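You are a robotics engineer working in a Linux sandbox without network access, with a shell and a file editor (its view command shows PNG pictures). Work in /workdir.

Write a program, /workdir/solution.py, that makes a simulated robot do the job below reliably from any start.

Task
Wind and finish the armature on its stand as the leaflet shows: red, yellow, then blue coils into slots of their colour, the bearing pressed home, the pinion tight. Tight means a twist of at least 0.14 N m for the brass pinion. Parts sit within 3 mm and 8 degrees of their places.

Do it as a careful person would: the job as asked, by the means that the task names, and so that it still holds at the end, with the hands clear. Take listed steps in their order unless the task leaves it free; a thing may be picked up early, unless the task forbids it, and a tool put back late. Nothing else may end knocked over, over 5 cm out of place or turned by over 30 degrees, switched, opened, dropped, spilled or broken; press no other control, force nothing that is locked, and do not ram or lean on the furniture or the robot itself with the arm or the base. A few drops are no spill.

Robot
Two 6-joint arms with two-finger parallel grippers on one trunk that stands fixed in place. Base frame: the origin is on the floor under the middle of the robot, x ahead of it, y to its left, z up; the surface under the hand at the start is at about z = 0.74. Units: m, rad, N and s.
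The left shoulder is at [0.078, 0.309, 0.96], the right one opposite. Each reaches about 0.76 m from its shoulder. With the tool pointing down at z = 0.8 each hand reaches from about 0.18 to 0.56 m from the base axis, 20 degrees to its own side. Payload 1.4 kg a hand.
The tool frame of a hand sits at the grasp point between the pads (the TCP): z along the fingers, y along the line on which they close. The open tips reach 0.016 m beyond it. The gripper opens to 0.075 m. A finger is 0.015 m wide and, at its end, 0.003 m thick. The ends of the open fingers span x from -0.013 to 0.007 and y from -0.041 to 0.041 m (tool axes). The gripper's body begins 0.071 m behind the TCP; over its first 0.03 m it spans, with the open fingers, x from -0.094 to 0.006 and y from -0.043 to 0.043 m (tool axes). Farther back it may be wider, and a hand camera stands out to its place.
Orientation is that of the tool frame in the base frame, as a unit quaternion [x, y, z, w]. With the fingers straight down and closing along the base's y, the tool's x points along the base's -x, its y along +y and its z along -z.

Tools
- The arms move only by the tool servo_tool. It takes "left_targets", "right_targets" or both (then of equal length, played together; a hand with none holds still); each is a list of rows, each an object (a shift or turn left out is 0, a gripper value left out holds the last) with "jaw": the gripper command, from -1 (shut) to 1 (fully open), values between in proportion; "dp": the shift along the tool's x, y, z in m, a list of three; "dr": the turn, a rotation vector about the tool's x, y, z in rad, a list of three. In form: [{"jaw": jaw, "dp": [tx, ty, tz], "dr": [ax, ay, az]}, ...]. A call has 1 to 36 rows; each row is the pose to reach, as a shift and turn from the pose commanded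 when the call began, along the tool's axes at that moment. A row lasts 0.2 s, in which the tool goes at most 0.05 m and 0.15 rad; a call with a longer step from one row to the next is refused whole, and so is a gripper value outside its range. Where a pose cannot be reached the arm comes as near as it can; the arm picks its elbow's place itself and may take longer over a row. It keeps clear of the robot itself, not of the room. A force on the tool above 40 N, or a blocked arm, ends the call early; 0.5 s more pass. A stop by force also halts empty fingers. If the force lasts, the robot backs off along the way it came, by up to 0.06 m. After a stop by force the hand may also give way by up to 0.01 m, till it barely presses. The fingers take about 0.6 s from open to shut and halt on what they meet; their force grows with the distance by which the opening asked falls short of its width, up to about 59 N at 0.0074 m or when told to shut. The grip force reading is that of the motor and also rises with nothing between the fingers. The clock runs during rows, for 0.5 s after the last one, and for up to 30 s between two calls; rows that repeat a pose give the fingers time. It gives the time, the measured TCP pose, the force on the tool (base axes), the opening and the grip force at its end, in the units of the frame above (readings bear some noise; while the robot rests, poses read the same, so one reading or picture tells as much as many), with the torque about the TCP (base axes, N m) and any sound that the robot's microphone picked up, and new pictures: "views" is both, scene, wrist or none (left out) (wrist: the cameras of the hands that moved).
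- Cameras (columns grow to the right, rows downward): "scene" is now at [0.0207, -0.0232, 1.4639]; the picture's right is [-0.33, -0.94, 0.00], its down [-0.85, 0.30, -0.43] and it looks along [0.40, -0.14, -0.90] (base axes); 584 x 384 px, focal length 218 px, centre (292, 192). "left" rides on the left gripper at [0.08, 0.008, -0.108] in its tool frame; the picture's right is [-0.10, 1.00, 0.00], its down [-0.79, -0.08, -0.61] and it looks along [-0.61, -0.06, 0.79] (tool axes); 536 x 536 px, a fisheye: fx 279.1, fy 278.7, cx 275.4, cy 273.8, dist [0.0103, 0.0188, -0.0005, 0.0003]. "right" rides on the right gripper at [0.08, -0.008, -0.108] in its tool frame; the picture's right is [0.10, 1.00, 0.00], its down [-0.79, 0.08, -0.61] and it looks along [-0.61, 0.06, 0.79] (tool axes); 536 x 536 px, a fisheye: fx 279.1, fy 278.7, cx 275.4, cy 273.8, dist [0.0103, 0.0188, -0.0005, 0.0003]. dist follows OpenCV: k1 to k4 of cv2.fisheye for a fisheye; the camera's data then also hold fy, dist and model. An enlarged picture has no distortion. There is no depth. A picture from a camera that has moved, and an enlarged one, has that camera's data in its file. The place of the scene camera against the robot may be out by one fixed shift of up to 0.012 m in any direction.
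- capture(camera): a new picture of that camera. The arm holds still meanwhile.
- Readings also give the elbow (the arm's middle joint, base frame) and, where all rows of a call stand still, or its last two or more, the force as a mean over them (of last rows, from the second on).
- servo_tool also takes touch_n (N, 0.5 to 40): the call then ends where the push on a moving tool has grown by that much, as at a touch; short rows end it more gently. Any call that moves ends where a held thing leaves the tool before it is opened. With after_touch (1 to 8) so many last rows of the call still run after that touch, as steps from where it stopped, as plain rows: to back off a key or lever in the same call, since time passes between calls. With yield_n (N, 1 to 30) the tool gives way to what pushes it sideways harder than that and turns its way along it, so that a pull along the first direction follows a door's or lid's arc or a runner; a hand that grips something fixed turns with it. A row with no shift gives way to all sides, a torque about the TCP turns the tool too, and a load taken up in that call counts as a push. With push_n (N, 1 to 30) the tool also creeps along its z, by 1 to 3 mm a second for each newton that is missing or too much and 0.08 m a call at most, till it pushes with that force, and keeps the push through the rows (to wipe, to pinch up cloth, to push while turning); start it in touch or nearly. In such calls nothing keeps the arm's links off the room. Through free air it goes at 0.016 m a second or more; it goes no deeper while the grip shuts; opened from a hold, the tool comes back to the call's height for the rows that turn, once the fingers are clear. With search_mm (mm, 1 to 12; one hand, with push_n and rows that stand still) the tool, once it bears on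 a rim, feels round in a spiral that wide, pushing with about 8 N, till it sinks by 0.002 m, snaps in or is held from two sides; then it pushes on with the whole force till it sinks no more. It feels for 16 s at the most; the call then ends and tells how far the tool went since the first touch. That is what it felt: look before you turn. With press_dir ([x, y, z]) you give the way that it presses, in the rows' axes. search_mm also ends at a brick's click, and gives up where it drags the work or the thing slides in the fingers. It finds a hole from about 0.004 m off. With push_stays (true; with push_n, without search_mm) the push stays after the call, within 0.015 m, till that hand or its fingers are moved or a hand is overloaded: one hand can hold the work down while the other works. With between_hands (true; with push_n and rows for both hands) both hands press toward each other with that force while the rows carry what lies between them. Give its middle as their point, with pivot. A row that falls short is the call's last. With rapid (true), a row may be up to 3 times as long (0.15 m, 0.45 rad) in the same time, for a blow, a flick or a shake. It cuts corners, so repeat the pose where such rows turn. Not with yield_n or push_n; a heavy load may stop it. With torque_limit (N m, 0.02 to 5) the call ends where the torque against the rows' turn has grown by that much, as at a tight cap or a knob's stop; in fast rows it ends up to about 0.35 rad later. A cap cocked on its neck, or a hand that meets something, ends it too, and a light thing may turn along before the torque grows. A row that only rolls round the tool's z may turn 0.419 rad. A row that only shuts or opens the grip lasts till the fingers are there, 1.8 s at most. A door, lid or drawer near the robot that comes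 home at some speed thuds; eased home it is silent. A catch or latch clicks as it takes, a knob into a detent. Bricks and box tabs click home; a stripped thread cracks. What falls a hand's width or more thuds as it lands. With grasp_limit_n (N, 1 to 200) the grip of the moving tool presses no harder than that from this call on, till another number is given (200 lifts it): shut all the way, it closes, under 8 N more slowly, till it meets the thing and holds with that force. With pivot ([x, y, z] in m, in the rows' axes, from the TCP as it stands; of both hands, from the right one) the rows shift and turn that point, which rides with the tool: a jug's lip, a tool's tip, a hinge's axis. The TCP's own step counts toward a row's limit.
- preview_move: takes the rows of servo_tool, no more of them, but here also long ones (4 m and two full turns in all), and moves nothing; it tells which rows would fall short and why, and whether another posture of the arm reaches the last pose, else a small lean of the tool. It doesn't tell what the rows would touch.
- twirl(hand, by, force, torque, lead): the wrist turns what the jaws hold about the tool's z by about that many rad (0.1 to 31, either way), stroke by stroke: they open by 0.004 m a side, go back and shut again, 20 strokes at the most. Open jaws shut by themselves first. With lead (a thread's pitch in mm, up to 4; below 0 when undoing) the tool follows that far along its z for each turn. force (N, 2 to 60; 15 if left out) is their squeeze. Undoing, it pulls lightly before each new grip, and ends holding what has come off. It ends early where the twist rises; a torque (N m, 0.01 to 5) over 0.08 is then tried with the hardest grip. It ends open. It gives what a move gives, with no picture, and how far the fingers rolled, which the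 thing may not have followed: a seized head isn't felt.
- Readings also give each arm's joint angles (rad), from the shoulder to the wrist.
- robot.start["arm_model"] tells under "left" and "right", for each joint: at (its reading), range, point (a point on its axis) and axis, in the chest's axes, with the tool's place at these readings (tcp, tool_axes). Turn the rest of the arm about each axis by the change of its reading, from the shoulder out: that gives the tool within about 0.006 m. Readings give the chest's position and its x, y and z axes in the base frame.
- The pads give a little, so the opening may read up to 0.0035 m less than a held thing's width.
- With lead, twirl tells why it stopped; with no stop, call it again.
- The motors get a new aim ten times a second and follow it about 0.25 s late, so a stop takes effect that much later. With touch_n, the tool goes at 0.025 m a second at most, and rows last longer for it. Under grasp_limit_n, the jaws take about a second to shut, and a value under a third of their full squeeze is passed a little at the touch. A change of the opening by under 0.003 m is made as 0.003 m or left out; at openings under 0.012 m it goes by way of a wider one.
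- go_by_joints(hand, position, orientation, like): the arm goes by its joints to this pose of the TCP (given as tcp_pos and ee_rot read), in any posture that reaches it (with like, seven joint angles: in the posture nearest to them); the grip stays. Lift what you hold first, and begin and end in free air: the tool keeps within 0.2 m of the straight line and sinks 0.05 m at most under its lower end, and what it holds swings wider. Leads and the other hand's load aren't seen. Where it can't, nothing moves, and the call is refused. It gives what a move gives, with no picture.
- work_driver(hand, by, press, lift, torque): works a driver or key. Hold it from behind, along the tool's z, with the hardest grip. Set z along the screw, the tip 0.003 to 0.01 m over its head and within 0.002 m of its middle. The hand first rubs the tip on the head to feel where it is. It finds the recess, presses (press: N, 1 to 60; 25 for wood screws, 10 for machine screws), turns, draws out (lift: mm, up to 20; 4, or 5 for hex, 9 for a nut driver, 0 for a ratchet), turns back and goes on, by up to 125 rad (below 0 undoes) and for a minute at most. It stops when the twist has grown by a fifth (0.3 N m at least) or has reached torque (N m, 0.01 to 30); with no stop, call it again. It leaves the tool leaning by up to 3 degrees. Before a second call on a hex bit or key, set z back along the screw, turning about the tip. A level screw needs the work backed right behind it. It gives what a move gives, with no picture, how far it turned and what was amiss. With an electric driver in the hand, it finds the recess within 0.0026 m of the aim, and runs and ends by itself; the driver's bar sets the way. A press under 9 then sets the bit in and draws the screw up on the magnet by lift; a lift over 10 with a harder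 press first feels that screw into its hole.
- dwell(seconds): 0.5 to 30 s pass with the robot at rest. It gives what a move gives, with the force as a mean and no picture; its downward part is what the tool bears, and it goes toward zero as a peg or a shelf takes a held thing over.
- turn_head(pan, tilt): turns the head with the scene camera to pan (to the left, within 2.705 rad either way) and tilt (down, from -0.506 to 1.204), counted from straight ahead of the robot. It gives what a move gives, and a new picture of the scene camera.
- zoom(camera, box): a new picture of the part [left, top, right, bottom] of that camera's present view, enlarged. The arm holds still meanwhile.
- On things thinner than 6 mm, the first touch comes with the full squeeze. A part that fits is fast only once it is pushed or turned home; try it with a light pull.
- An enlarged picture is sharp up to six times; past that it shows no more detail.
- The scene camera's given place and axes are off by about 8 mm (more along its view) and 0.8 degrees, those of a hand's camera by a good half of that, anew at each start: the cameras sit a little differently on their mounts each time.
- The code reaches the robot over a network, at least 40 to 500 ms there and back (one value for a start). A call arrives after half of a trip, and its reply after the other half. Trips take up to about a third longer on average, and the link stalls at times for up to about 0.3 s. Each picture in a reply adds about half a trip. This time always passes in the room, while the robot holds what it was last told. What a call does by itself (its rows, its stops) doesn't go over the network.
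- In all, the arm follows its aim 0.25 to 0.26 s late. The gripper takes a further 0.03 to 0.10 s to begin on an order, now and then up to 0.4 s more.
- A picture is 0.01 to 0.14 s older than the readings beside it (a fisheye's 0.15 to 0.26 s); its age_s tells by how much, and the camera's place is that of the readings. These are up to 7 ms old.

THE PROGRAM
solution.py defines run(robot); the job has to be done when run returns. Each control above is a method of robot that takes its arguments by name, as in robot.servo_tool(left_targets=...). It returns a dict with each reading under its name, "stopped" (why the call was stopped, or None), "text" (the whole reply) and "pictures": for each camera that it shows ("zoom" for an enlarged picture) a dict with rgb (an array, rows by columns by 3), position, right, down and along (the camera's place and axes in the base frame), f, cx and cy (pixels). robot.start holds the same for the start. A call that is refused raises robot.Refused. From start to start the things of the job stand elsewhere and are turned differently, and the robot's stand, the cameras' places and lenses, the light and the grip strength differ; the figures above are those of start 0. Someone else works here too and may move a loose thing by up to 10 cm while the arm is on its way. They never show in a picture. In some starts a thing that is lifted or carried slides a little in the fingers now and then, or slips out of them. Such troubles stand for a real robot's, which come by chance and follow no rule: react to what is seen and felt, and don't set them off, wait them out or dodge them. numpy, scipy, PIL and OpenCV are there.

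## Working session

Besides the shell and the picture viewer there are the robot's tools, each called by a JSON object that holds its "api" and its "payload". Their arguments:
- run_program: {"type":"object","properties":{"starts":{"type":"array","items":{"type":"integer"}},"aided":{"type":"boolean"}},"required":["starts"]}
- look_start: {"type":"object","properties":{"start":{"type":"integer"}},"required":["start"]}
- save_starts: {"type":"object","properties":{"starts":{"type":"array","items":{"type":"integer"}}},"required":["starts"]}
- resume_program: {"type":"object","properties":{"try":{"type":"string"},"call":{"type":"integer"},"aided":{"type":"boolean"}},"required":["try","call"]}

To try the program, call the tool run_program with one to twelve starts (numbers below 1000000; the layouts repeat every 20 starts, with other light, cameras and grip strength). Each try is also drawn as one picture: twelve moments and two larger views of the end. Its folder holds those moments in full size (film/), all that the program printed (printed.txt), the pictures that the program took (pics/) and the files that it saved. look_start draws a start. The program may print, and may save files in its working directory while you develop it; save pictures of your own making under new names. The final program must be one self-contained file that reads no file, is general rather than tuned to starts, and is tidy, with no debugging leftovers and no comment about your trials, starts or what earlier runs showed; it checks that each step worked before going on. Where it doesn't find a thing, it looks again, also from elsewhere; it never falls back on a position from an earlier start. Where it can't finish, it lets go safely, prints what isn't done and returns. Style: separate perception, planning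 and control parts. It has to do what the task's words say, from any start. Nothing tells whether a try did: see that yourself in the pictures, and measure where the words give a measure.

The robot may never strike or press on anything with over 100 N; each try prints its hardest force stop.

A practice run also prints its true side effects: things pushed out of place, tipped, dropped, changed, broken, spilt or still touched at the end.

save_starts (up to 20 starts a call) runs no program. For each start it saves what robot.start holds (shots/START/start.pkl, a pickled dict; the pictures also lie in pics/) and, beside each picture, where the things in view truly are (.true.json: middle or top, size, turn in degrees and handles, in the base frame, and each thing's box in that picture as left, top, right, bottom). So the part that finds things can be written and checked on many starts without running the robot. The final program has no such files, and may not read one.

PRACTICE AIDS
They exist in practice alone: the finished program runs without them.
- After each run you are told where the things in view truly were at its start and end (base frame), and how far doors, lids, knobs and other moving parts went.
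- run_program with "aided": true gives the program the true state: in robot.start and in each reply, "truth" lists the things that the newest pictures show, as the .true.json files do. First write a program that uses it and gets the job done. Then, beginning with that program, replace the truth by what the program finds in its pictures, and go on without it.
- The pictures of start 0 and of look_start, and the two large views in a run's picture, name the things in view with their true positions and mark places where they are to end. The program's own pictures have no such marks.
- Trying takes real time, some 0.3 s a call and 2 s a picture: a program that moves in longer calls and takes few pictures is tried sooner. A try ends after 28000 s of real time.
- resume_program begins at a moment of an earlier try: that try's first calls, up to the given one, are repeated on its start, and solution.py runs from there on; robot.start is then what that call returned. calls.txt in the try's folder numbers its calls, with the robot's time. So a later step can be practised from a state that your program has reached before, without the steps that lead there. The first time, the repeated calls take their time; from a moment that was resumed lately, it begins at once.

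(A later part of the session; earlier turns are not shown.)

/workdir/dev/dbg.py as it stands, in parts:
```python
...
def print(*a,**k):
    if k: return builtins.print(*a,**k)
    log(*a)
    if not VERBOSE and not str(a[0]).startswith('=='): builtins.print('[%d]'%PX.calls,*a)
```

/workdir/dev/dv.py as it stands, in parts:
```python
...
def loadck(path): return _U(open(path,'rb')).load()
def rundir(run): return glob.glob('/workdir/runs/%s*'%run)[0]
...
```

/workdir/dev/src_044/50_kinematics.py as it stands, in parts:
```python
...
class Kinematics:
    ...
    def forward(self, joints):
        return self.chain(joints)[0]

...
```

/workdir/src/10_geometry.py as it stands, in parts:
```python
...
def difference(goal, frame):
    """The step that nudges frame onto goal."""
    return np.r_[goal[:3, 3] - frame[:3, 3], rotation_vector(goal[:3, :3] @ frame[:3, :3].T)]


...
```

{"api": "run_program", "payload": {"starts": [29,30,31,32,33,34,35,36,37,38,39,42]}}

```text
start 29: the program ran to its end; ended at 1060 s after 556 calls; force stops 0; side effects: none; picture: runs/045_start29/film.png
truly, at the start (base frame, m): unwound core middle [0.53, -0.26, 0.828], turned -70.0 degrees; red sleeved coil middle [0.495, 0.038, 0.768], turned 0.0 degrees; red sleeved coil middle [0.495, 0.08, 0.768], turned 0.0 degrees; yellow sleeved coil middle [0.495, 0.122, 0.772], turned 0.0 degrees; yellow sleeved coil middle [0.495, 0.164, 0.772], turned 0.0 degrees; blue sleeved coil middle [0.495, 0.206, 0.776], turned 0.0 degrees; blue sleeved coil middle [0.495, 0.248, 0.776], turned 0.0 degrees; binding band middle [0.503, -0.37, 0.746], turned -67.0 degrees; shaft collar middle [0.326, -0.098, 0.744], turned -69.0 degrees; cooling fan middle [0.369, -0.202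, 0.745], turned -83.0 degrees; ball bearing middle [0.363, -0.336, 0.744], turned -124.0 degrees; brass pinion middle [0.432, -0.417, 0.749], turned -91.0 degrees; leaflet middle [0.729, -0.167, 0.873], turned -92.0 degrees
truly, at the end (base frame, m): unwound core middle [0.455, -0.1, 0.833], turned -92.0 degrees; red sleeved coil middle [0.463, -0.1, 0.834], turned -92.0 degrees; red sleeved coil middle [0.446, -0.099, 0.834], turned 88.0 degrees; yellow sleeved coil middle [0.459, -0.093, 0.838], turned -32.0 degrees; yellow sleeved coil middle [0.45, -0.107, 0.838], turned 148.0 degrees; binding band middle [0.455, -0.1, 0.852], turned -34.0 degrees; shaft collar middle [0.454, -0.1, 0.879], turned -81.0 degrees; cooling fan middle [0.454, -0.1, 0.887], turned -76.0 degrees; ball bearing middle [0.454, -0.1, 0.897], turned -93.0 degrees; brass pinion middle [0.454, -0.1, 0.91], turned -49.0 degrees
[380]    [380] heard snap

start 30: the program ran to its end; ended at 378 s after 176 calls; force stops 1, the hardest at 40 N; side effects: none; picture: runs/045_start30/film.png
truly, at the start (base frame, m): unwound core middle [0.53, -0.26, 0.828], turned -70.0 degrees; red sleeved coil middle [0.495, 0.038, 0.768], turned 0.0 degrees; red sleeved coil middle [0.495, 0.08, 0.768], turned 0.0 degrees; yellow sleeved coil middle [0.495, 0.122, 0.772], turned 0.0 degrees; yellow sleeved coil middle [0.495, 0.164, 0.772], turned 0.0 degrees; blue sleeved coil middle [0.495, 0.206, 0.776], turned 0.0 degrees; blue sleeved coil middle [0.495, 0.248, 0.776], turned 0.0 degrees; binding band middle [0.58, -0.379, 0.746], turned -107.0 degrees; shaft collar middle [0.339, -0.178, 0.744], turned -84.0 degrees; cooling fan middle [0.345, -0.312, 0.745], turned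 -93.0 degrees; ball bearing middle [0.451, -0.388, 0.744], turned -116.0 degrees; brass pinion middle [0.459, -0.444, 0.749], turned -66.0 degrees; leaflet middle [0.766, -0.164, 0.873], turned -90.0 degrees
truly, at the end (base frame, m): unwound core middle [0.455, -0.1, 0.832], turned -90.0 degrees; red sleeved coil middle [0.463, -0.1, 0.834], turned -89.0 degrees; red sleeved coil middle [0.447, -0.1, 0.834], turned 90.0 degrees; yellow sleeved coil middle [0.459, -0.093, 0.838], turned -30.0 degrees; yellow sleeved coil middle [0.498, 0.171, 0.765], turned -15.0 degrees; blue sleeved coil middle [0.495, 0.207, 0.776], turned 0.0 degrees; blue sleeved coil middle [0.495, 0.248, 0.776], turned 0.0 degrees; binding band middle [0.58, -0.379, 0.746], turned -107.0 degrees; shaft collar middle [0.339, -0.178, 0.744], turned -84.0 degrees; cooling fan middle [0.345, -0.312, 0.745], turned -93.0 degrees; ball bearing middle [0.451, -0.388, 0.744], turned -116.0 degrees; brass pinion middle [0.459, -0.444, 0.749], turned -66.0 degrees
[152]    [152] STOPPED stopped in row 16 (left hand): the force on the tool passed its limit at 40 N (the readings are from after the stop); the commanded pose is now the measured one
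[152] trying again: stopped in row 16 (left hand): the force on the tool passed its limit at 40 N (the readings are from after the stop); the commanded pose is now the measured one
[172] stopped, since a yellow coil is missing; not done: the yellow coils, the blue coils, the band, the collar, the fan, the bearing, the pinion

start 31: the program ran to its end; ended at 1155 s after 502 calls; force stops 0; side effects: none; picture: runs/045_start31/film.png
truly, at the start (base frame, m): unwound core middle [0.53, -0.26, 0.828], turned -70.0 degrees; red sleeved coil middle [0.495, 0.038, 0.768], turned 0.0 degrees; red sleeved coil middle [0.495, 0.08, 0.768], turned 0.0 degrees; yellow sleeved coil middle [0.495, 0.122, 0.772], turned 0.0 degrees; yellow sleeved coil middle [0.495, 0.164, 0.772], turned 0.0 degrees; blue sleeved coil middle [0.495, 0.206, 0.776], turned 0.0 degrees; blue sleeved coil middle [0.495, 0.248, 0.776], turned 0.0 degrees; binding band middle [0.574, -0.359, 0.746], turned -66.0 degrees; shaft collar middle [0.449, -0.243, 0.744], turned -119.0 degrees; cooling fan middle [0.381, -0.338, 0.745], turned -123.0 degrees; ball bearing middle [0.368, -0.421, 0.744], turned -119.0 degrees; brass pinion middle [0.549, -0.46, 0.749], turned -84.0 degrees
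truly, at the end (base frame, m): unwound core middle [0.455, -0.1, 0.832], turned -92.0 degrees; red sleeved coil middle [0.463, -0.101, 0.834], turned -92.0 degrees; red sleeved coil middle [0.447, -0.101, 0.834], turned 87.0 degrees; yellow sleeved coil middle [0.459, -0.093, 0.838], turned -33.0 degrees; yellow sleeved coil middle [0.45, -0.107, 0.838], turned 148.0 degrees; binding band middle [0.456, -0.1, 0.852], turned -35.0 degrees; shaft collar middle [0.455, -0.1, 0.879], turned -103.0 degrees; cooling fan middle [0.455, -0.1, 0.887], turned -94.0 degrees; ball bearing middle [0.455, -0.1, 0.897], turned -74.0 degrees; brass pinion middle [0.455, -0.1, 0.91], turned -41.0 degrees
[361]    [361] heard snap

start 32: the program ran to its end; ended at 1428 s after 675 calls; force stops 0; side effects: none; picture: runs/045_start32/film.png
truly, at the start (base frame, m): unwound core middle [0.53, -0.26, 0.828], turned -70.0 degrees; red sleeved coil middle [0.495, 0.038, 0.768], turned 0.0 degrees; red sleeved coil middle [0.495, 0.08, 0.768], turned 0.0 degrees; yellow sleeved coil middle [0.495, 0.122, 0.772], turned 0.0 degrees; yellow sleeved coil middle [0.495, 0.164, 0.772], turned 0.0 degrees; blue sleeved coil middle [0.495, 0.206, 0.776], turned 0.0 degrees; blue sleeved coil middle [0.495, 0.248, 0.776], turned 0.0 degrees; binding band middle [0.516, -0.43, 0.746], turned -85.0 degrees; shaft collar middle [0.553, -0.149, 0.744], turned -63.0 degrees; cooling fan middle [0.374, -0.207, 0.745], turned -99.0 degrees; ball bearing middle [0.447, -0.406, 0.744], turned -114.0 degrees; brass pinion middle [0.597, -0.431, 0.749], turned -122.0 degrees
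truly, at the end (base frame, m): unwound core middle [0.454, -0.1, 0.833], turned -92.0 degrees; red sleeved coil middle [0.463, -0.1, 0.834], turned -92.0 degrees; red sleeved coil middle [0.446, -0.1, 0.834], turned 88.0 degrees; yellow sleeved coil middle [0.458, -0.093, 0.838], turned -32.0 degrees; yellow sleeved coil middle [0.45, -0.107, 0.838], turned 148.0 degrees; blue sleeved coil middle [0.458, -0.108, 0.842], turned -152.0 degrees; binding band middle [0.454, -0.1, 0.852], turned -45.0 degrees; shaft collar middle [0.454, -0.1, 0.879], turned -61.0 degrees; cooling fan middle [0.454, -0.1, 0.887], turned -93.0 degrees; ball bearing middle [0.453, -0.1, 0.897], turned -74.0 degrees; brass pinion middle [0.453, -0.1, 0.91], turned -161.0 degrees
[375] trying again: the collar does not come to rest over the shaft
[497]    [497] heard snap

start 33: the program ran to its end; ended at 1116 s after 487 calls; force stops 0; side effects: none; picture: runs/045_start33/film.png
truly, at the start (base frame, m): unwound core middle [0.53, -0.26, 0.828], turned -70.0 degrees; red sleeved coil middle [0.495, 0.038, 0.768], turned 0.0 degrees; red sleeved coil middle [0.495, 0.08, 0.768], turned 0.0 degrees; yellow sleeved coil middle [0.495, 0.122, 0.772], turned 0.0 degrees; yellow sleeved coil middle [0.495, 0.164, 0.772], turned 0.0 degrees; blue sleeved coil middle [0.495, 0.206, 0.776], turned 0.0 degrees; blue sleeved coil middle [0.495, 0.248, 0.776], turned 0.0 degrees; binding band middle [0.427, -0.281, 0.746], turned -76.0 degrees; shaft collar middle [0.566, -0.095, 0.744], turned -121.0 degrees; cooling fan middle [0.344, -0.271, 0.745], turned -98.0 degrees; ball bearing middle [0.342, -0.33, 0.744], turned -109.0 degrees; brass pinion middle [0.524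, -0.485, 0.749], turned -59.0 degrees; leaflet middle [0.746, -0.139, 0.873], turned -103.0 degrees
truly, at the end (base frame, m): unwound core middle [0.455, -0.1, 0.832], turned -92.0 degrees; red sleeved coil middle [0.447, -0.1, 0.834], turned 88.0 degrees; red sleeved coil middle [0.463, -0.1, 0.834], turned -92.0 degrees; yellow sleeved coil middle [0.459, -0.093, 0.838], turned -32.0 degrees; yellow sleeved coil middle [0.451, -0.107, 0.838], turned 148.0 degrees; blue sleeved coil middle [0.451, -0.092, 0.842], turned 28.0 degrees; blue sleeved coil middle [0.459, -0.107, 0.842], turned -152.0 degrees; binding band middle [0.456, -0.1, 0.852], turned -54.0 degrees; shaft collar middle [0.455, -0.1, 0.879], turned -134.0 degrees; cooling fan middle [0.455, -0.1, 0.887], turned -65.0 degrees; ball bearing middle [0.455, -0.1, 0.897], turned -79.0 degrees; brass pinion middle [0.455, -0.1, 0.91], turned -6.0 degrees
[363]    [363] heard snap

start 34: the program ran to its end; ended at 1119 s after 494 calls; force stops 0; side effects: none; picture: runs/045_start34/film.png
truly, at the start (base frame, m): unwound core middle [0.53, -0.26, 0.828], turned -70.0 degrees; red sleeved coil middle [0.495, 0.038, 0.768], turned 0.0 degrees; red sleeved coil middle [0.495, 0.08, 0.768], turned 0.0 degrees; yellow sleeved coil middle [0.495, 0.122, 0.772], turned 0.0 degrees; yellow sleeved coil middle [0.495, 0.164, 0.772], turned 0.0 degrees; blue sleeved coil middle [0.495, 0.206, 0.776], turned 0.0 degrees; blue sleeved coil middle [0.495, 0.248, 0.776], turned 0.0 degrees; binding band middle [0.593, -0.359, 0.746], turned -102.0 degrees; shaft collar middle [0.363, -0.149, 0.744], turned -115.0 degrees; cooling fan middle [0.436, -0.306, 0.745], turned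 -73.0 degrees; ball bearing middle [0.483, -0.426, 0.744], turned -80.0 degrees; brass pinion middle [0.409, -0.406, 0.749], turned -129.0 degrees
truly, at the end (base frame, m): unwound core middle [0.455, -0.1, 0.833], turned -92.0 degrees; red sleeved coil middle [0.447, -0.1, 0.834], turned 87.0 degrees; red sleeved coil middle [0.463, -0.1, 0.834], turned -93.0 degrees; yellow sleeved coil middle [0.459, -0.093, 0.838], turned -32.0 degrees; yellow sleeved coil middle [0.45, -0.107, 0.838], turned 148.0 degrees; blue sleeved coil middle [0.451, -0.093, 0.842], turned 28.0 degrees; blue sleeved coil middle [0.459, -0.108, 0.842], turned -153.0 degrees; binding band middle [0.456, -0.1, 0.852], turned -71.0 degrees; shaft collar middle [0.455, -0.1, 0.879], turned -118.0 degrees; cooling fan middle [0.455, -0.1, 0.887], turned -48.0 degrees; ball bearing middle [0.455, -0.1, 0.897], turned -39.0 degrees; brass pinion middle [0.455, -0.1, 0.91], turned -88.0 degrees
[362]    [362] heard snap

start 35: the program ran to its end; ended at 1122 s after 576 calls; force stops 0; side effects: none; picture: runs/045_start35/film.png
truly, at the start (base frame, m): unwound core middle [0.53, -0.26, 0.828], turned -70.0 degrees; red sleeved coil middle [0.495, 0.038, 0.768], turned 0.0 degrees; red sleeved coil middle [0.495, 0.08, 0.768], turned 0.0 degrees; yellow sleeved coil middle [0.495, 0.122, 0.772], turned 0.0 degrees; yellow sleeved coil middle [0.495, 0.164, 0.772], turned 0.0 degrees; blue sleeved coil middle [0.495, 0.206, 0.776], turned 0.0 degrees; blue sleeved coil middle [0.495, 0.248, 0.776], turned 0.0 degrees; binding band middle [0.548, -0.35, 0.746], turned -78.0 degrees; shaft collar middle [0.565, -0.102, 0.744], turned -111.0 degrees; cooling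 fan middle [0.458, -0.36, 0.745], turned -130.0 degrees; ball bearing middle [0.34, -0.413, 0.744], turned -106.0 degrees; brass pinion middle [0.518, -0.46, 0.749], turned -73.0 degrees
truly, at the end (base frame, m): unwound core middle [0.455, -0.1, 0.832], turned -92.0 degrees; red sleeved coil middle [0.447, -0.099, 0.834], turned 88.0 degrees; red sleeved coil middle [0.463, -0.101, 0.834], turned -92.0 degrees; yellow sleeved coil middle [0.46, -0.093, 0.838], turned -32.0 degrees; yellow sleeved coil middle [0.45, -0.107, 0.838], turned 148.0 degrees; binding band middle [0.455, -0.1, 0.852], turned -47.0 degrees; shaft collar middle [0.455, -0.1, 0.879], turned -108.0 degrees; cooling fan middle [0.455, -0.1, 0.887], turned -97.0 degrees; ball bearing middle [0.455, -0.1, 0.897], turned -59.0 degrees; brass pinion middle [0.455, -0.1, 0.91], turned -26.0 degrees
[310] trying again: the fan is not seen where it should be
[396]    [396] heard snap

start 36: the program ran to its end; ended at 1057 s after 548 calls; force stops 0; side effects: none; picture: runs/045_start36/film.png
truly, at the start (base frame, m): unwound core middle [0.53, -0.26, 0.828], turned -70.0 degrees; red sleeved coil middle [0.495, 0.038, 0.768], turned 0.0 degrees; red sleeved coil middle [0.495, 0.08, 0.768], turned 0.0 degrees; yellow sleeved coil middle [0.495, 0.122, 0.772], turned 0.0 degrees; yellow sleeved coil middle [0.495, 0.164, 0.772], turned 0.0 degrees; blue sleeved coil middle [0.495, 0.206, 0.776], turned 0.0 degrees; blue sleeved coil middle [0.495, 0.248, 0.776], turned 0.0 degrees; binding band middle [0.466, -0.391, 0.746], turned -114.0 degrees; shaft collar middle [0.304, -0.099, 0.744], turned -90.0 degrees; cooling fan middle [0.453, -0.28, 0.745], turned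 -94.0 degrees; ball bearing middle [0.378, -0.274, 0.744], turned -100.0 degrees; brass pinion middle [0.388, -0.401, 0.749], turned -57.0 degrees
truly, at the end (base frame, m): unwound core middle [0.455, -0.1, 0.833], turned -92.0 degrees; red sleeved coil middle [0.446, -0.1, 0.834], turned 87.0 degrees; red sleeved coil middle [0.463, -0.101, 0.834], turned -92.0 degrees; yellow sleeved coil middle [0.459, -0.092, 0.838], turned -33.0 degrees; yellow sleeved coil middle [0.451, -0.107, 0.838], turned 147.0 degrees; blue sleeved coil middle [0.451, -0.092, 0.842], turned 28.0 degrees; blue sleeved coil middle [0.459, -0.107, 0.842], turned -152.0 degrees; binding band middle [0.456, -0.1, 0.852], turned -77.0 degrees; shaft collar middle [0.455, -0.1, 0.879], turned -104.0 degrees; cooling fan middle [0.454, -0.1, 0.887], turned -74.0 degrees; ball bearing middle [0.454, -0.1, 0.897], turned -82.0 degrees; brass pinion middle [0.454, -0.1, 0.91], turned -15.0 degrees
[225] trying again: the blue coil is not down in its slots
[412]    [412] heard snap

start 37: the program ran to its end; ended at 1060 s after 523 calls; force stops 0; side effects: none; picture: runs/045_start37/film.png
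truly, at the start (base frame, m): unwound core middle [0.53, -0.26, 0.828], turned -70.0 degrees; red sleeved coil middle [0.495, 0.038, 0.768], turned 0.0 degrees; red sleeved coil middle [0.495, 0.08, 0.768], turned 0.0 degrees; yellow sleeved coil middle [0.495, 0.122, 0.772], turned 0.0 degrees; yellow sleeved coil middle [0.495, 0.164, 0.772], turned 0.0 degrees; blue sleeved coil middle [0.495, 0.206, 0.776], turned 0.0 degrees; blue sleeved coil middle [0.495, 0.248, 0.776], turned 0.0 degrees; binding band middle [0.529, -0.399, 0.746], turned -119.0 degrees; shaft collar middle [0.368, -0.095, 0.744], turned -111.0 degrees; cooling fan middle [0.344, -0.252, 0.745], turned -70.0 degrees; ball bearing middle [0.415, -0.388, 0.744], turned -79.0 degrees; brass pinion middle [0.403, -0.492, 0.749], turned -62.0 degrees; leaflet middle [0.716, -0.086, 0.873], turned -99.0 degrees
truly, at the end (base frame, m): unwound core middle [0.455, -0.1, 0.833], turned -92.0 degrees; red sleeved coil middle [0.463, -0.101, 0.834], turned -92.0 degrees; red sleeved coil middle [0.447, -0.099, 0.834], turned 88.0 degrees; yellow sleeved coil middle [0.459, -0.093, 0.838], turned -33.0 degrees; yellow sleeved coil middle [0.451, -0.107, 0.838], turned 148.0 degrees; binding band middle [0.456, -0.099, 0.852], turned -82.0 degrees; shaft collar middle [0.455, -0.1, 0.879], turned 176.0 degrees; cooling fan middle [0.455, -0.1, 0.887], turned -57.0 degrees; ball bearing middle [0.455, -0.1, 0.897], turned -40.0 degrees; brass pinion middle [0.455, -0.1, 0.91], turned -8.0 degrees
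[384]    [384] heard snap

start 38: the program ran to its end; ended at 970 s after 445 calls; force stops 0; side effects: none; picture: runs/045_start38/film.png
truly, at the start (base frame, m): unwound core middle [0.53, -0.26, 0.828], turned -70.0 degrees; red sleeved coil middle [0.495, 0.038, 0.768], turned 0.0 degrees; red sleeved coil middle [0.495, 0.08, 0.768], turned 0.0 degrees; yellow sleeved coil middle [0.495, 0.122, 0.772], turned 0.0 degrees; yellow sleeved coil middle [0.495, 0.164, 0.772], turned 0.0 degrees; blue sleeved coil middle [0.495, 0.206, 0.776], turned 0.0 degrees; blue sleeved coil middle [0.495, 0.248, 0.776], turned 0.0 degrees; binding band middle [0.633, -0.351, 0.746], turned -89.0 degrees; shaft collar middle [0.564, -0.178, 0.744], turned -97.0 degrees; cooling fan middle [0.367, -0.227, 0.745], turned -98.0 degrees; ball bearing middle [0.453, -0.413, 0.744], turned -63.0 degrees; brass pinion middle [0.392, -0.392, 0.749], turned -55.0 degrees
truly, at the end (base frame, m): unwound core middle [0.455, -0.1, 0.833], turned -92.0 degrees; red sleeved coil middle [0.463, -0.1, 0.834], turned -92.0 degrees; red sleeved coil middle [0.447, -0.1, 0.834], turned 88.0 degrees; yellow sleeved coil middle [0.459, -0.093, 0.838], turned -33.0 degrees; yellow sleeved coil middle [0.45, -0.107, 0.838], turned 148.0 degrees; blue sleeved coil middle [0.451, -0.092, 0.842], turned 28.0 degrees; binding band middle [0.455, -0.099, 0.852], turned -63.0 degrees; shaft collar middle [0.455, -0.1, 0.879], turned -87.0 degrees; cooling fan middle [0.454, -0.1, 0.887], turned -87.0 degrees; ball bearing middle [0.455, -0.1, 0.897], turned -22.0 degrees; brass pinion middle [0.454, -0.1, 0.91], turned -14.0 degrees
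[319]    [319] heard snap

start 39: the program ran to its end; ended at 149 s after 96 calls; force stops 0; side effects: none; picture: runs/045_start39/film.png
truly, at the start (base frame, m): unwound core middle [0.53, -0.26, 0.828], turned -70.0 degrees; red sleeved coil middle [0.495, 0.038, 0.768], turned 0.0 degrees; red sleeved coil middle [0.495, 0.08, 0.768], turned 0.0 degrees; yellow sleeved coil middle [0.495, 0.122, 0.772], turned 0.0 degrees; yellow sleeved coil middle [0.495, 0.164, 0.772], turned 0.0 degrees; blue sleeved coil middle [0.495, 0.206, 0.776], turned 0.0 degrees; blue sleeved coil middle [0.495, 0.248, 0.776], turned 0.0 degrees; binding band middle [0.489, -0.416, 0.746], turned -91.0 degrees; shaft collar middle [0.562, -0.103, 0.744], turned -55.0 degrees; cooling fan middle [0.391, -0.322, 0.745], turned -115.0 degrees; ball bearing middle [0.423, -0.401, 0.744], turned -59.0 degrees; brass pinion middle [0.626, -0.369, 0.749], turned -78.0 degrees; leaflet middle [0.707, -0.051, 0.873], turned -93.0 degrees
truly, at the end (base frame, m): unwound core middle [0.546, -0.091, 0.771], turned -83.0 degrees; red sleeved coil middle [0.495, 0.038, 0.768], turned 0.0 degrees; red sleeved coil middle [0.495, 0.08, 0.768], turned 0.0 degrees; yellow sleeved coil middle [0.495, 0.122, 0.772], turned 0.0 degrees; yellow sleeved coil middle [0.495, 0.164, 0.772], turned 0.0 degrees; blue sleeved coil middle [0.495, 0.206, 0.776], turned 0.0 degrees; blue sleeved coil middle [0.495, 0.248, 0.776], turned 0.0 degrees; binding band middle [0.489, -0.416, 0.746], turned -91.0 degrees; shaft collar middle [0.631, -0.097, 0.744], turned -55.0 degrees; cooling fan middle [0.391, -0.322, 0.745], turned -115.0 degrees; ball bearing middle [0.423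, -0.401, 0.744], turned -59.0 degrees; brass pinion middle [0.626, -0.369, 0.749], turned -78.0 degrees
[44] trying again: the core is not seen where it should be
[92] stopped, since the core is nowhere to be seen; not done: the core in its stand, the red coils, the yellow coils, the blue coils, the band, the collar, the fan, the bearing, the pinion

start 42: the program ran to its end; ended at 1280 s after 613 calls; force stops 0; side effects: none; picture: runs/045_start42/film.png
truly, at the start (base frame, m): unwound core middle [0.53, -0.26, 0.828], turned -70.0 degrees; red sleeved coil middle [0.495, 0.038, 0.768], turned 0.0 degrees; red sleeved coil middle [0.495, 0.08, 0.768], turned 0.0 degrees; yellow sleeved coil middle [0.495, 0.122, 0.772], turned 0.0 degrees; yellow sleeved coil middle [0.495, 0.164, 0.772], turned 0.0 degrees; blue sleeved coil middle [0.495, 0.206, 0.776], turned 0.0 degrees; blue sleeved coil middle [0.495, 0.248, 0.776], turned 0.0 degrees; binding band middle [0.468, -0.395, 0.746], turned -109.0 degrees; shaft collar middle [0.317, -0.109, 0.744], turned -81.0 degrees; cooling fan middle [0.339, -0.215, 0.745], turned -113.0 degrees; ball bearing middle [0.368, -0.32, 0.744], turned -78.0 degrees; brass pinion middle [0.559, -0.455, 0.749], turned -74.0 degrees
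truly, at the end (base frame, m): unwound core middle [0.454, -0.1, 0.833], turned -92.0 degrees; red sleeved coil middle [0.446, -0.1, 0.834], turned 88.0 degrees; red sleeved coil middle [0.462, -0.101, 0.834], turned -92.0 degrees; yellow sleeved coil middle [0.459, -0.094, 0.838], turned -32.0 degrees; yellow sleeved coil middle [0.45, -0.107, 0.838], turned 148.0 degrees; blue sleeved coil middle [0.45, -0.093, 0.842], turned 28.0 degrees; blue sleeved coil middle [0.457, -0.107, 0.842], turned -152.0 degrees; binding band middle [0.455, -0.1, 0.852], turned -73.0 degrees; shaft collar middle [0.453, -0.1, 0.879], turned -95.0 degrees; cooling fan middle [0.453, -0.1, 0.887], turned -107.0 degrees; ball bearing middle [0.453, -0.1, 0.897], turned -53.0 degrees; brass pinion middle [0.453, -0.1, 0.91], turned -33.0 degrees
[428]    [428] heard snap
```

```bash
cd /workdir && grep -n "" runs/045_start30/log.txt | sed -n '/checkpoint red/,$p' | cut -c1-170 | tail -42; echo; sed -n '/checkpoint prepare/,$p' runs/045_start39/log.txt | cut -c1-170 | head -20; grep -n "heard\|stopped" runs/045_start39/replies.txt; sed -n 1,14p runs/045_start39/fits/log.txt | tail -8 | cut -c1-150; grep "^\[\(3[0-9]\|4[0-5]\)\]" runs/045_start39/fits/log.txt | cut -c1-150
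```

```text
56:[119]   at coil [-0.5  0.4 -0.7] [-0.1  0.   0.1] dq [ 0.5 -1.9  1.2 -4.3  3.9  6.7] F [5.2 0.1 1. ] w 64.1
57:[124]   in hand 0.94 [-0.1 -0.2 -0.5] [-0.4 -0.   0.1]
58:[124]   coil in mouth [11.2 -2.7 26.2] [-0.7 -1.3  0.3]
59:[126]   in hand 0.91 [-0.  0. -0.] [0.1 0.  0. ]
60:[126]   coil in mouth [-3.   1.2 25.4] [0.1 0.9 0.1]
61:[128]   in hand 0.91 [-0. -0. -0.] [-0.  -0.  -0.1]
62:[128]   coil in mouth [-3.5  3.8  2.4] [ 0.3  0.2 -0.5]
63:[130]   in hand 0.90 [ 0.1  0.3 -0.3] [ 0.8 -0.2  0.2]
64:[130]   coil in mouth [ 2.7 -1.5 -0.3] [-0.8 -0.6  0.3]
65:[132]   in hand 0.93 [-0.1 -0.6  0.4] [-1.2  0.1 -0.1]
66:[132]   coil in mouth [ 2.7 -1.1  1.7] [ 0.7 -0.6 -0.2]
67:[134]   in hand 0.91 [-0.   0.1 -0.1] [ 0.1 -0.   0.1]
68:[134]   coil in mouth [-7.5  4.3 16.2] [0.8 1.5 0. ]
69:[136]   in hand 0.91 [ 0. -0.  0.] [-0.   0.  -0.1]
70:[136]   coil in mouth [-1.7  2.2  5.5] [ 0.2  0.  -0. ]
71:[151]   in hand 0.86 [ 0.2 -0.2  0.2] [-0.3 -0.3 -0. ]
72:[151]   coil in mouth [-20.3  14.2  68.1] [ 4.4  7.2 -0.1]
73:[152]    [152] STOPPED stopped in row 16 (left hand): the force on the tool passed its limit at 40 N (the readings are from after the stop); the commanded pose is now 
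74:[152] trying again: stopped in row 16 (left hand): the force on the tool passed its limit at 40 N (the readings are from after the stop); the commanded pose is now the
75:[161]   found band [ 566.  -378.9  740. ] 0.90 0.98
76:[162]   found collar [ 328.7 -177.   740. ] 0.96 0.96
77:[163]   found fan [ 332.7 -310.6  740. ] 0.94 1.00
78:[164]   found bearing [ 437.8 -387.6  740. ] 0.86 0.82
79:[165]   found pinion [ 444.9 -443.1  740. ] 0.84 0.93
80:[169]   found rack [485.2 138.  740. ] 0.63 0.85
81:[172]   coil seated 0.13 [ 1.  -1.2  5. ] [4.3 2.7 1.3]
82:[172] Traceback (most recent call last):
83:  File "solution.py", line 1999, in run
84:    job.persist(steps[0][1])
85:    ~~~~~~~~~~~^^^^^^^^^^^^^
86:  File "solution.py", line 2085, in _p
87:    r=_persist(s,step); n=getattr(step,'args',None); n=(n[0] if isinstance(n[0],str) else n[0].name) if n else step.__name__
88:  File "solution.py", line 1605, in persist
89:    return step()
90:  File "solution.py", line 1711, in wind
91:    carry, k = plan_winding(self.hands, self.bench, name, mouths)
92:               ~~~~~~~~~~~~^^^^^^^^^^^^^^^^^^^^^^^^^^^^^^^^^^^^^^
93:  File "solution.py", line 1038, in plan_winding
94:    raise Unfinished(f"a {name} coil is missing")
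95:<run_path>.Unfinished: a yellow coil is missing
96:
97:[172] stopped, since a yellow coil is missing; not done: the yellow coils, the blue coils, the band, the collar, the fan, the bearing, the pinion

[27] == checkpoint prepare call 27
[27] --- core right 29 9
[37]   in hand 0.96 [ 0.1  0.1 -2.5] [ 0.1 -0.5  3.3]
[40]   in hand 0.96 [ 0.  0. -0.] [-0. -0.  0.]
[44] trying again: the core is not seen where it should be
[50]   found band [ 463.5 -420.3  740. ] 0.80 0.96
[51]   found fan [ 368.1 -326.   740. ] 0.93 1.00
[52]   found bearing [ 399.  -405.2  740. ] 0.83 0.76
[53]   found pinion [ 598.  -376.1  740. ] 0.81 0.82
[60]   found collar [ 383.6 -322.   740. ] 0.42 0.30
[64]   found rack [480.2 129.2 740. ] 0.62 0.82
[92] Traceback (most recent call last):
  File "solution.py", line 1999, in run
    job.persist(steps[0][1])
    ~~~~~~~~~~~^^^^^^^^^^^^^
  File "solution.py", line 2085, in _p
    r=_persist(s,step); n=getattr(step,'args',None); n=(n[0] if isinstance(n[0],str) else n[0].name) if n else step.__name__
  File "solution.py", line 1605, in persist
    return step()
  File "solution.py", line 1679, in mount_core
[10] coil share 0.84 off [-1.3  1.8 -0.6] [4.3 1.9 0.7] doubt [1.  0.4 1.3] [0.6 1.2 0.2]
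[10] coil share 0.83 off [-1.   0.9 -0.5] [-1.2  1.5  0.7] doubt [1.  0.4 1.3] [0.6 1.2 0.2]
[10] coil share 0.82 off [-0.7 -0.  -0.5] [-6.7  1.2  0.6] doubt [1.  0.4 1.3] [0.6 1.2 0.2]
[10] coil share 0.46 off [0.6 0.1 0.5] [-7.1  1.6  0.7] doubt [1.3 0.4 1.4] [0.6 1.8 0.3]
[10] coil share 0.44 off [0.5 1.1 0.6] [-1.8  2.4  0.7] doubt [1.3 0.4 1.4] [0.7 1.9 0.3]
[10] coil share 0.46 off [0.  1.8 0.4] [3.5 2.6 0.6] doubt [1.3 0.4 1.4] [0.7 1.8 0.3]
[10] coil share 0.79 off [-1.4  1.2 -0.7] [4.  1.9 0.7] doubt [1.  0.4 1.3] [0.5 0.9 0.2]
[10] coil share 0.78 off [-1.1  0.2 -0.7] [-1.7  1.6  0.8] doubt [1.  0.4 1.3] [0.5 0.9 0.2]
[31] core share 0.99 off [0.3 0.1 0.1] [-0.   0.  -0.1] doubt [0.1 0.  0.1] [0.1 0.1 0. ]
[36] stand share 0.74 off [-0.3  2.9  3.6] [ 0.5 -0.3  0.1] doubt [0.1 0.1 0.2] [0.2 0.2 0.1]
[37] core share 0.96 off [ 1.1  2.  -0.7] [ 0.1 -0.5  3.3] doubt [0.1 0.  0.1] [0.1 0.1 0.1]
[39] stand share 0.74 off [-0.6 -0.2 -0.1] [ 0.   0.1 -0. ] doubt [0.1 0.1 0.2] [0.2 0.2 0.1]
[40] core share 0.96 off [ 0.  0. -0.] [-0. -0.  0.] doubt [0.1 0.  0.1] [0.1 0.1 0.1]
[44] core share 0.02 off [3.2 7.1 6.5] [ 0.1 -0.5  0.3] doubt [2.  0.3 1.8] [1.9 1.8 1.8]
[44] core share 0.02 off [ 2.2 13.7  5.9] [-0.3 -0.4  1. ] doubt [3.2 0.9 2.6] [1.8 2.  1.9]
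[44] core share 0.02 off [ 2.5 13.5  4.3] [-0.4 -0.2  0.8] doubt [3.1 0.9 2.6] [1.8 2.  2. ]
[44] core share 0.02 off [-2.8 21.6  4.2] [-0.1 -0.5  1.6] doubt [3.6 1.2 3.3] [2.  2.  1.9]
```

```bash
cd /workdir && cat dev/fits.py; sed -n '/checkpoint band/,/trying/p' runs/045_start32/log.txt | cut -c1-170 | tail -42
```

```text
# usage: fits.py run [first last] [cols] [size] -> view/a.png
import sys,glob,cv2,numpy as np,os
run=glob.glob('/workdir/runs/%s*'%sys.argv[1])[0]
fs=sorted(glob.glob(run+'/fits/*.jpg'))
if len(sys.argv)>2:
    sel=sys.argv[2]
    if '-' in sel: a,b=map(int,sel.split('-')); fs=[f for f in fs if a<=int(os.path.basename(f)[:3])<=b]
    else: s=set(map(int,sel.split(','))); fs=[f for f in fs if int(os.path.basename(f)[:3]) in s]
cols=int(sys.argv[3]) if len(sys.argv)>3 else 3; size=int(sys.argv[4]) if len(sys.argv)>4 else 480
ims=[]
for f in fs:
    i=cv2.imread(f); i=cv2.resize(i,None,fx=size/max(i.shape[:2]),fy=size/max(i.shape[:2]),interpolation=cv2.INTER_AREA)
    cv2.putText(i,os.path.basename(f)[:-4],(3,14),0,0.45,(0,255,255),1,cv2.LINE_AA); ims.append(i)
h=max(i.shape[0] for i in ims); w=max(i.shape[1] for i in ims); cols=min(cols,len(ims)); rows=(len(ims)+cols-1)//cols
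M=np.zeros((h*rows,w*cols,3),np.uint8)
for k,i in enumerate(ims): M[k//cols*h:k//cols*h+i.shape[0],k%cols*w:k%cols*w+i.shape[1]]=i
cv2.imwrite('/workdir/view/a.png',M); print(len(ims),M.shape)
[278] == checkpoint band call 278
[278] --- collar right 20 16 26
[280]   ring at [ 542.9 -153.5  740.6] 0.3
[282]   ring at [ 543.  -153.5  741.2] 0.3
[283]   at ring [0.7 1.  0.3] [ 0.  -0.1  0.2] dq [  2.9  -1.3 -13.7   4.5   6.4   5.9] F [-5.2 -1.2 -0.1] w 38.9
[286]   in hand 0.50 [ 0.   0.1 -0.1] [ 0.4 -0.5  0. ]
[289]   in hand 0.50 [ 0.2  0.2 -0.2] [ 0.2 -0.1 -0.1]
[292]   in hand 0.54 [-0.1 -0.1  0.1] [-0.1  0.1 -0.2]
[292]   on core [-0.2 -0.6 69.8] tip 0.4 gap 3.2 miss [ 0.4  0.7 -0. ] lean [ 0.45 -0.12]
[295]   in hand 0.54 [ 0.1  0.1 -0.1] [ 0.1 -0.1 -0.1]
[295]   on core [ 0.2 -0.4 69.9] tip 0.3 gap 3.3 miss [0.1 0.5 0. ] lean [ 0.37 -0.04]
[298]   in hand 0.59 [ 0.  0. -0.] [-0.1 -0.1 -0.1]
[298]   dipped [-0.4 -0.7 62.2] gap -4.4 lean [ 0.4  -0.07]
[301]   in hand 0.51 [-0.2 -0.1  0.2] [-0.1  0.4  0. ]
[301]   on core [-0.   0.2 51.8] tip 0.3 gap 4.8 miss [ 0.6  0.1 -0. ] lean [0.53 0.1 ]
[317]   in hand 0.51 [ 0. -0. -0.] [-0.1 -0.1 -0.5]
[317]   on core [-0.5 -1.4 53.3] tip 0.9 gap 6.3 miss [ 1.3  1.8 -0. ] lean [ 0.47 -0.07]
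[333]   in hand 0.54 [ 0.2  0.1 -0.1] [ 0.2 -0.2 -0. ]
[333]   on core [ 0.4  1.3 55.4] tip 0.2 gap 8.4 miss [ 0.5 -0.8 -0. ] lean [0.44 0.  ]
[336]   in hand 0.49 [-0.2 -0.1  0.1] [-0.   0.1 -0.1]
[336]   on core [ 0.9 -0.8 52.1] tip 0.2 gap 5.1 miss [-0.3  1.1  0. ] lean [ 0.52 -0.03]
[341]   in hand 0.52 [-0.1 -0.1  0. ] [-0.1  0.1 -0.1]
[341]   on core [ 0.7 -0.2 52.6] tip 0.1 gap 5.6 miss [-0.   0.5  0. ] lean [0.51 0.01]
[349]   in hand 0.48 [ 0.1  0.1 -0.1] [ 0.  -0.1  0. ]
[349]   on core [ 0.3  1.  53.2] tip 0.3 gap 6.2 miss [ 0.4 -0.6 -0. ] lean [0.51 0.07]
[365]   in hand 0.53 [-0.1 -0.   0. ] [0.  0.1 0.3]
[365]   on core [ 0.2 -0.6 54.8] tip 0.3 gap 7.8 miss [ 0.8  1.  -0. ] lean [ 0.4  -0.06]
[374]   in hand 0.56 [-0.1 -0.   0.1] [ 0.   0.1 -0.4]
[374]   on core [ 0.9  0.8 55.9] tip 0.1 gap 8.9 miss [ 0.2 -0.2 -0. ] lean [ 0.45 -0.07]
[375] trying again: the collar does not come to rest over the shaft
```

```bash
cd /workdir && sed -n '/^\[41\]/,/^\[44\]/p' runs/045_start39/replies.txt | grep -v "^left\|chest\|head" | cut -c1-200; python3 dev/fits.py 045_start39 36-44 3 400
```

```text
[41] servo_tool {'right_targets': 13}
clock: 69.9
right_tcp_pos: [0.4747, -0.1005, 0.8726]
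right_ee_rot: [-0.042, 0.987, 0.018, 0.153]
right_force: [3.1, -0.6, 0.9]
right_torque: [-0.06, 0.07, 0.12]
right_width: 0.0599
right_finger_force: 32.9
right_joint angles: [0.447, 0.661, 0.0, 1.361, 0.82, 1.658, 0.351]
right_elbow: [0.224, -0.2211, 1.1679]
right joints allow a turn about the tool's z of: [1.745, -2.443]
[42] servo_tool {'right_targets': 2}
clock: 71.0
right_tcp_pos: [0.4755, -0.1009, 0.8731]
right_ee_rot: [-0.04, 0.987, 0.017, 0.155]
right_force: [4.1, 0.5, 0.5]
right_torque: [-0.02, 0.19, 0.09]
right_width: 0.0599
right_finger_force: 32.8
right_joint angles: [0.447, 0.661, 0.0, 1.361, 0.819, 1.662, 0.351]
right_elbow: [0.224, -0.2211, 1.1679]
right joints allow a turn about the tool's z of: [1.745, -2.443]
[43] servo_tool {'right_targets': 3}
clock: 72.6
right_tcp_pos: [0.4754, -0.1006, 0.8731]
right_ee_rot: [-0.04, 0.987, 0.017, 0.155]
right_force: [-0.6, -1.1, -0.9]
right_mean force: [0.95, -0.49, -0.35]
right_torque: [0.05, -0.03, 0.02]
right_width: 0.0748
right_finger_force: 0.0
right_joint angles: [0.447, 0.661, 0.0, 1.36, 0.82, 1.662, 0.353]
right_elbow: [0.224, -0.2211, 1.1679]
right joints allow a turn about the tool's z of: [1.745, -2.443]
[44] zoom {'camera': 'right', 'box': [187, 183, 368, 364]}
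5 (800, 1200, 3)
```

View /workdir/view/a.png

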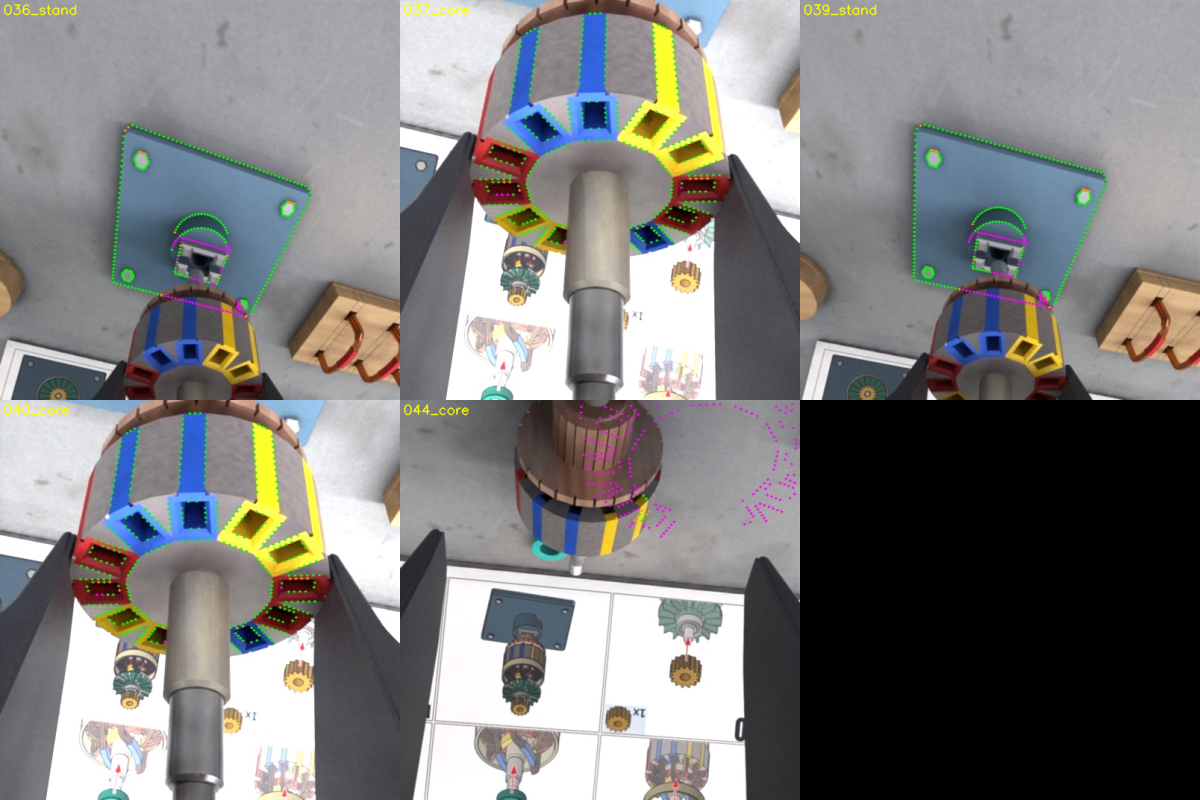

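```bash
cd /workdir && cat > dev/mv.py <<'E'
# usage: mv.py RUN first last : where each move was meant to end and where it did
exec(open('/workdir/dev/dv.py').read())
d=rundir(sys.argv[1]); a,b=int(sys.argv[2]),int(sys.argv[3])
ck=sorted(glob.glob(d+'/ck_*.pkl'),key=os.path.getmtime)[0] if len(sys.argv)<5 else sys.argv[4]
calls,job=loadck(ck); H={h.side:h for h in job.hands}
f=open(d+'/moves.pkl','rb')
while True:
    try: c,side,q0,path,q1,leads,w,learn,aim=pickle.load(f)
    except EOFError: break
    if a<=c<=b:
        k=H[side].kinematics; g,t,s=k.forward(path[-1]),k.forward(q1),k.forward(q0)
        print(c,side[0],len(path),'to',np.round(g[:3,3]*1e3,1),'step',np.round(difference(g,s)[:3]*1e3,1),'miss',np.round(difference(t,g)[:3]*1e3,1),'dq',np.round((path[-1]-q0)*1e3).astype(int),'eq',np.round((q1-path[-1])*1e3).astype(int),'q3 %.2f'%q1[2])
E
python3 dev/mv.py 045_start39 33 43; python3 dev/mv.py 045_start38 33 43;  python3 dev/mv.py 045_start30 110 153; grep "^\[1[01].\] ---" runs/045_start30/log.txt
```

```text
34 r 12 to [ 508.2 -267.1  906.5] step [-0. -0. 60.] miss [-2.8  0.1 -9.9] dq [   0  -24 -197  221    0    0] eq [ 1 19  5  2  0  0] q3 0.99
35 r 11 to [ 434.6 -108.2  903.5] step [-70.8 158.9   6.9] miss [-0.4 -0.6 -6. ] dq [ 375 -178  276 -139  183  704] eq [-3 16 -4  3 -8 -6] q3 1.26
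38 r 4 to [ 434.  -105.5  899.6] step [-0.2  3.3  2.1] miss [-2.7  0.7 -2. ] dq [ 8 -2 -5  4 19 65] eq [4 2 3 5 0 4] q3 1.26
41 r 10 to [ 433.4 -105.8  850.6] step [  2.2  -0.9 -47.1] miss [22.6  3.1 25.6] dq [  -4   34  135 -179    0   -3] eq [ -6 -33 -38 -31  24  -7] q3 1.36
34 r 12 to [ 514.5 -268.2  905.2] step [-0. -0. 60.] miss [ -3.7  -0.9 -10.2] dq [   0  -40 -174  213    0    0] eq [-1 15 14 -2  0  0] q3 1.17
35 r 11 to [ 440.2 -108.2  903.5] step [-70.5 160.9   8.6] miss [-0.4  0.6 -6.4] dq [ 395 -134  187  -87  187  718] eq [ 0 18 -4  0 -5 -3] q3 1.35
38 r 1 to [ 439.4 -106.3  897.8] step [-0.5  1.3  0.6] miss [-0.  -0.8 -2.7] dq [  5 -11  16 -16   9  10] eq [-3 11 -8  7 -3 -3] q3 1.36
41 r 10 to [ 439.2 -105.6  848.9] step [ -0.2   1.6 -46.2] miss [-0.7 -0.5  1.7] dq [   4   35  133 -179    3    3] eq [ 0  0 -8 14  2  5] q3 1.48
113 r 7 to [ 442.6 -103.2  905. ] step [-0. -0. 30.] miss [-2.6 -1.2 -2.8] dq [  0 -53 -64 117   0   0] eq [-1 -3 14 -7  0  0] q3 1.99
114 r 31 to [ 220. -500. 1000.] step [-220.  -395.6   97.8] miss [-1.2  1.   1.2] dq [-1211  -267  -253  1001   470   439] eq [  1 -13   8  -4   5   3] q3 1.75
115 l 29 to [485.3 159.3 830.1] step [ 265.3 -339.8 -172.2] miss [ 0.1 -0.4 -0.9] dq [1153  778 -348 -237   89 1933] eq [ 1  4 -3  0  0 -6] q3 1.41
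117 l 5 to [483.9 160.9 803.9] step [ -1.5   2.  -25.3] miss [-0.1 -0.   0.1] dq [-20  34  54 -87 -42 -18] eq [ 0  1 -1  2  0 -3] q3 1.46
119 l 3 to [483.5 160.5 791.5] step [ -0.3  -0.4 -12.4] miss [ 0.5 -0.4  0.7] dq [  0  20  19 -39  -4   3] eq [ 1  1 -5  4  2 -1] q3 1.47
121 l 6 to [483.6 160.1 822.1] step [-0.  0. 30.] miss [-0.4  0.2 -3.2] dq [  0 -48 -43  92   0   0] eq [ 0 11 -5  3  0  0] q3 1.43
123 l 47 to [484.4  29.6 847.1] step [   1.2 -130.7   28.2] miss [-4.5  2.1 -8. ] dq [  396   383  -832   382   -82 -2739] eq [  0  25 -15  21  -3   4] q3 0.58
125 l 4 to [489.9  29.4 836.9] step [ 9.9 -2.3 -2.2] miss [ 2.5 -1.6  1. ] dq [ -6  34 -59   0   3 -12] eq [  0 -10  14 -20   2   1] q3 0.54
127 l 5 to [490.   28.7 818.5] step [ -2.3   0.9 -19.4] miss [ 1.1 -1.5 -4.8] dq [ -1   0  77 -63  -8  -3] eq [  0   9   0 -12  -3  -2] q3 0.61
129 l 3 to [487.7  30.8 817.3] step [-3.3  3.6  3.6] miss [-2.   0.5 -5.4] dq [ -2 -31  47 -10   2   6] eq [ 1  8  7 -3  0  1] q3 0.67
131 l 2 to [487.9  30.5 818.2] step [ 2.2 -0.9  6.3] miss [-2.5  1.1 -4.4] dq [ -3 -16   4  -3  -6  -8] eq [ 2  2 15 -5  1  1] q3 0.69
133 l 3 to [487.5  29.9 818.2] step [ 2.1 -1.7  4.3] miss [ 5.3 -2.6  5.5] dq [  5  20 -55  32  16   8] eq [ -3   6 -36   8  -2  -2] q3 0.60
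135 l 3 to [486.3  31.  813.6] step [ -6.4   3.7 -10.1] miss [ 2.3 -1.1  2.5] dq [  0  -3  48 -15  -4  -1] eq [ -2   2 -14   3  -3   1] q3 0.63
137 l 3 to [487.1  31.7 816.3] step [-1.5  1.8  0.3] miss [-1.2  1.4 -4.5] dq [0 0 0 9 4 0] eq [  1   1  17 -10   7   0] q3 0.65
138 l 3 to [487.1  31.6 811.6] step [ 1.1 -1.5 -0.2] miss [ 0.6 -0.6  3.3] dq [ 0  0  0 -7 -4  0] eq [  2 -14  15 -11   6   2] q3 0.66
139 l 3 to [486.8  31.6 815. ] step [-0.9  0.6  0.1] miss [ 6.  -4.2  7.3] dq [0 0 0 5 0 0] eq [  0  -2 -26  -3   0   0] q3 0.64
140 l 3 to [486.8  31.7 822.7] step [-6.   4.2  0.5] miss [ 2.7 -1.9  6.6] dq [ 0  0  0 30  0  0] eq [  0   1 -30  15   0   0] q3 0.61
141 l 3 to [486.8  31.7 829.5] step [-2.7  1.9  0.2] miss [ 0.6 -0.2  3.8] dq [ 0  0  0 13  0  0] eq [ 0 -3 -9  8  0 -1] q3 0.60
142 l 3 to [486.8  31.9 833.4] step [-0.5  0.4  0. ] miss [-0.9  0.3  0.6] dq [0 0 0 3 0 0] eq [ 1 -6  9 -1  0  0] q3 0.61
143 l 3 to [486.6  31.7 834. ] step [ 0.7 -0.5 -0.1] miss [ 3.  -2.2  6.3] dq [ 0  0  0 -3  0  0] eq [  0   1 -28  10   0   2] q3 0.58
144 l 3 to [486.5  31.7 840.5] step [-3.1  2.2  0.2] miss [ 0.6 -0.2  6.6] dq [ 0  0  0 15  0  0] eq [  0  -5 -16  15   0   0] q3 0.56
145 l 3 to [486.5  31.9 847.2] step [-0.7  0.5  0.1] miss [ 1.  -0.8  5.1] dq [0 0 0 3 0 0] eq [  0   0 -21  14   0   0] q3 0.54
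146 l 3 to [486.3  31.9 852.4] step [-1.1  0.8  0.1] miss [ 2.6 -1.9  7.1] dq [0 0 0 6 0 0] eq [  0  -3 -23   8   0   0] q3 0.52
147 l 3 to [486.1  32.  859.7] step [-2.8  2.   0.2] miss [10.  -7.1 12.1] dq [ 0  0  0 14  0  0] eq [  0 -16 -20 -28   0   0] q3 0.50
148 l 3 to [485.7  32.2 872.1] step [-10.4   7.3   0.3] miss [ 6.2 -4.3 -8.5] dq [ 0  0  0 53  0  0] eq [  0  19  -5 -34   0   0] q3 0.49
149 l 3 to [486.1  32.  864. ] step [-5.8  4.1  0.3] miss [12.1 -8.9  6.7] dq [ 0  0  0 29  0  0] eq [  1  -2 -25 -41   0   0] q3 0.47
150 l 3 to [485.7  31.9 871.1] step [-12.5   8.8   0.4] miss [ 23.5 -16.6  17.9] dq [ 0  0  0 63  0  0] eq [  0 -20 -31 -88   0   0] q3 0.44
152 l 13 to [495.6  24.8 827.2] step [-13.6   9.5 -61.8] miss [  3.3  -2.1 -14.9] dq [ -3 156 -63  54  -9  -2] eq [ -1 -18  95 -91   0   2] q3 0.47
[113] --- yellow 3 (0, -1) 0 left 4 -16.5
```

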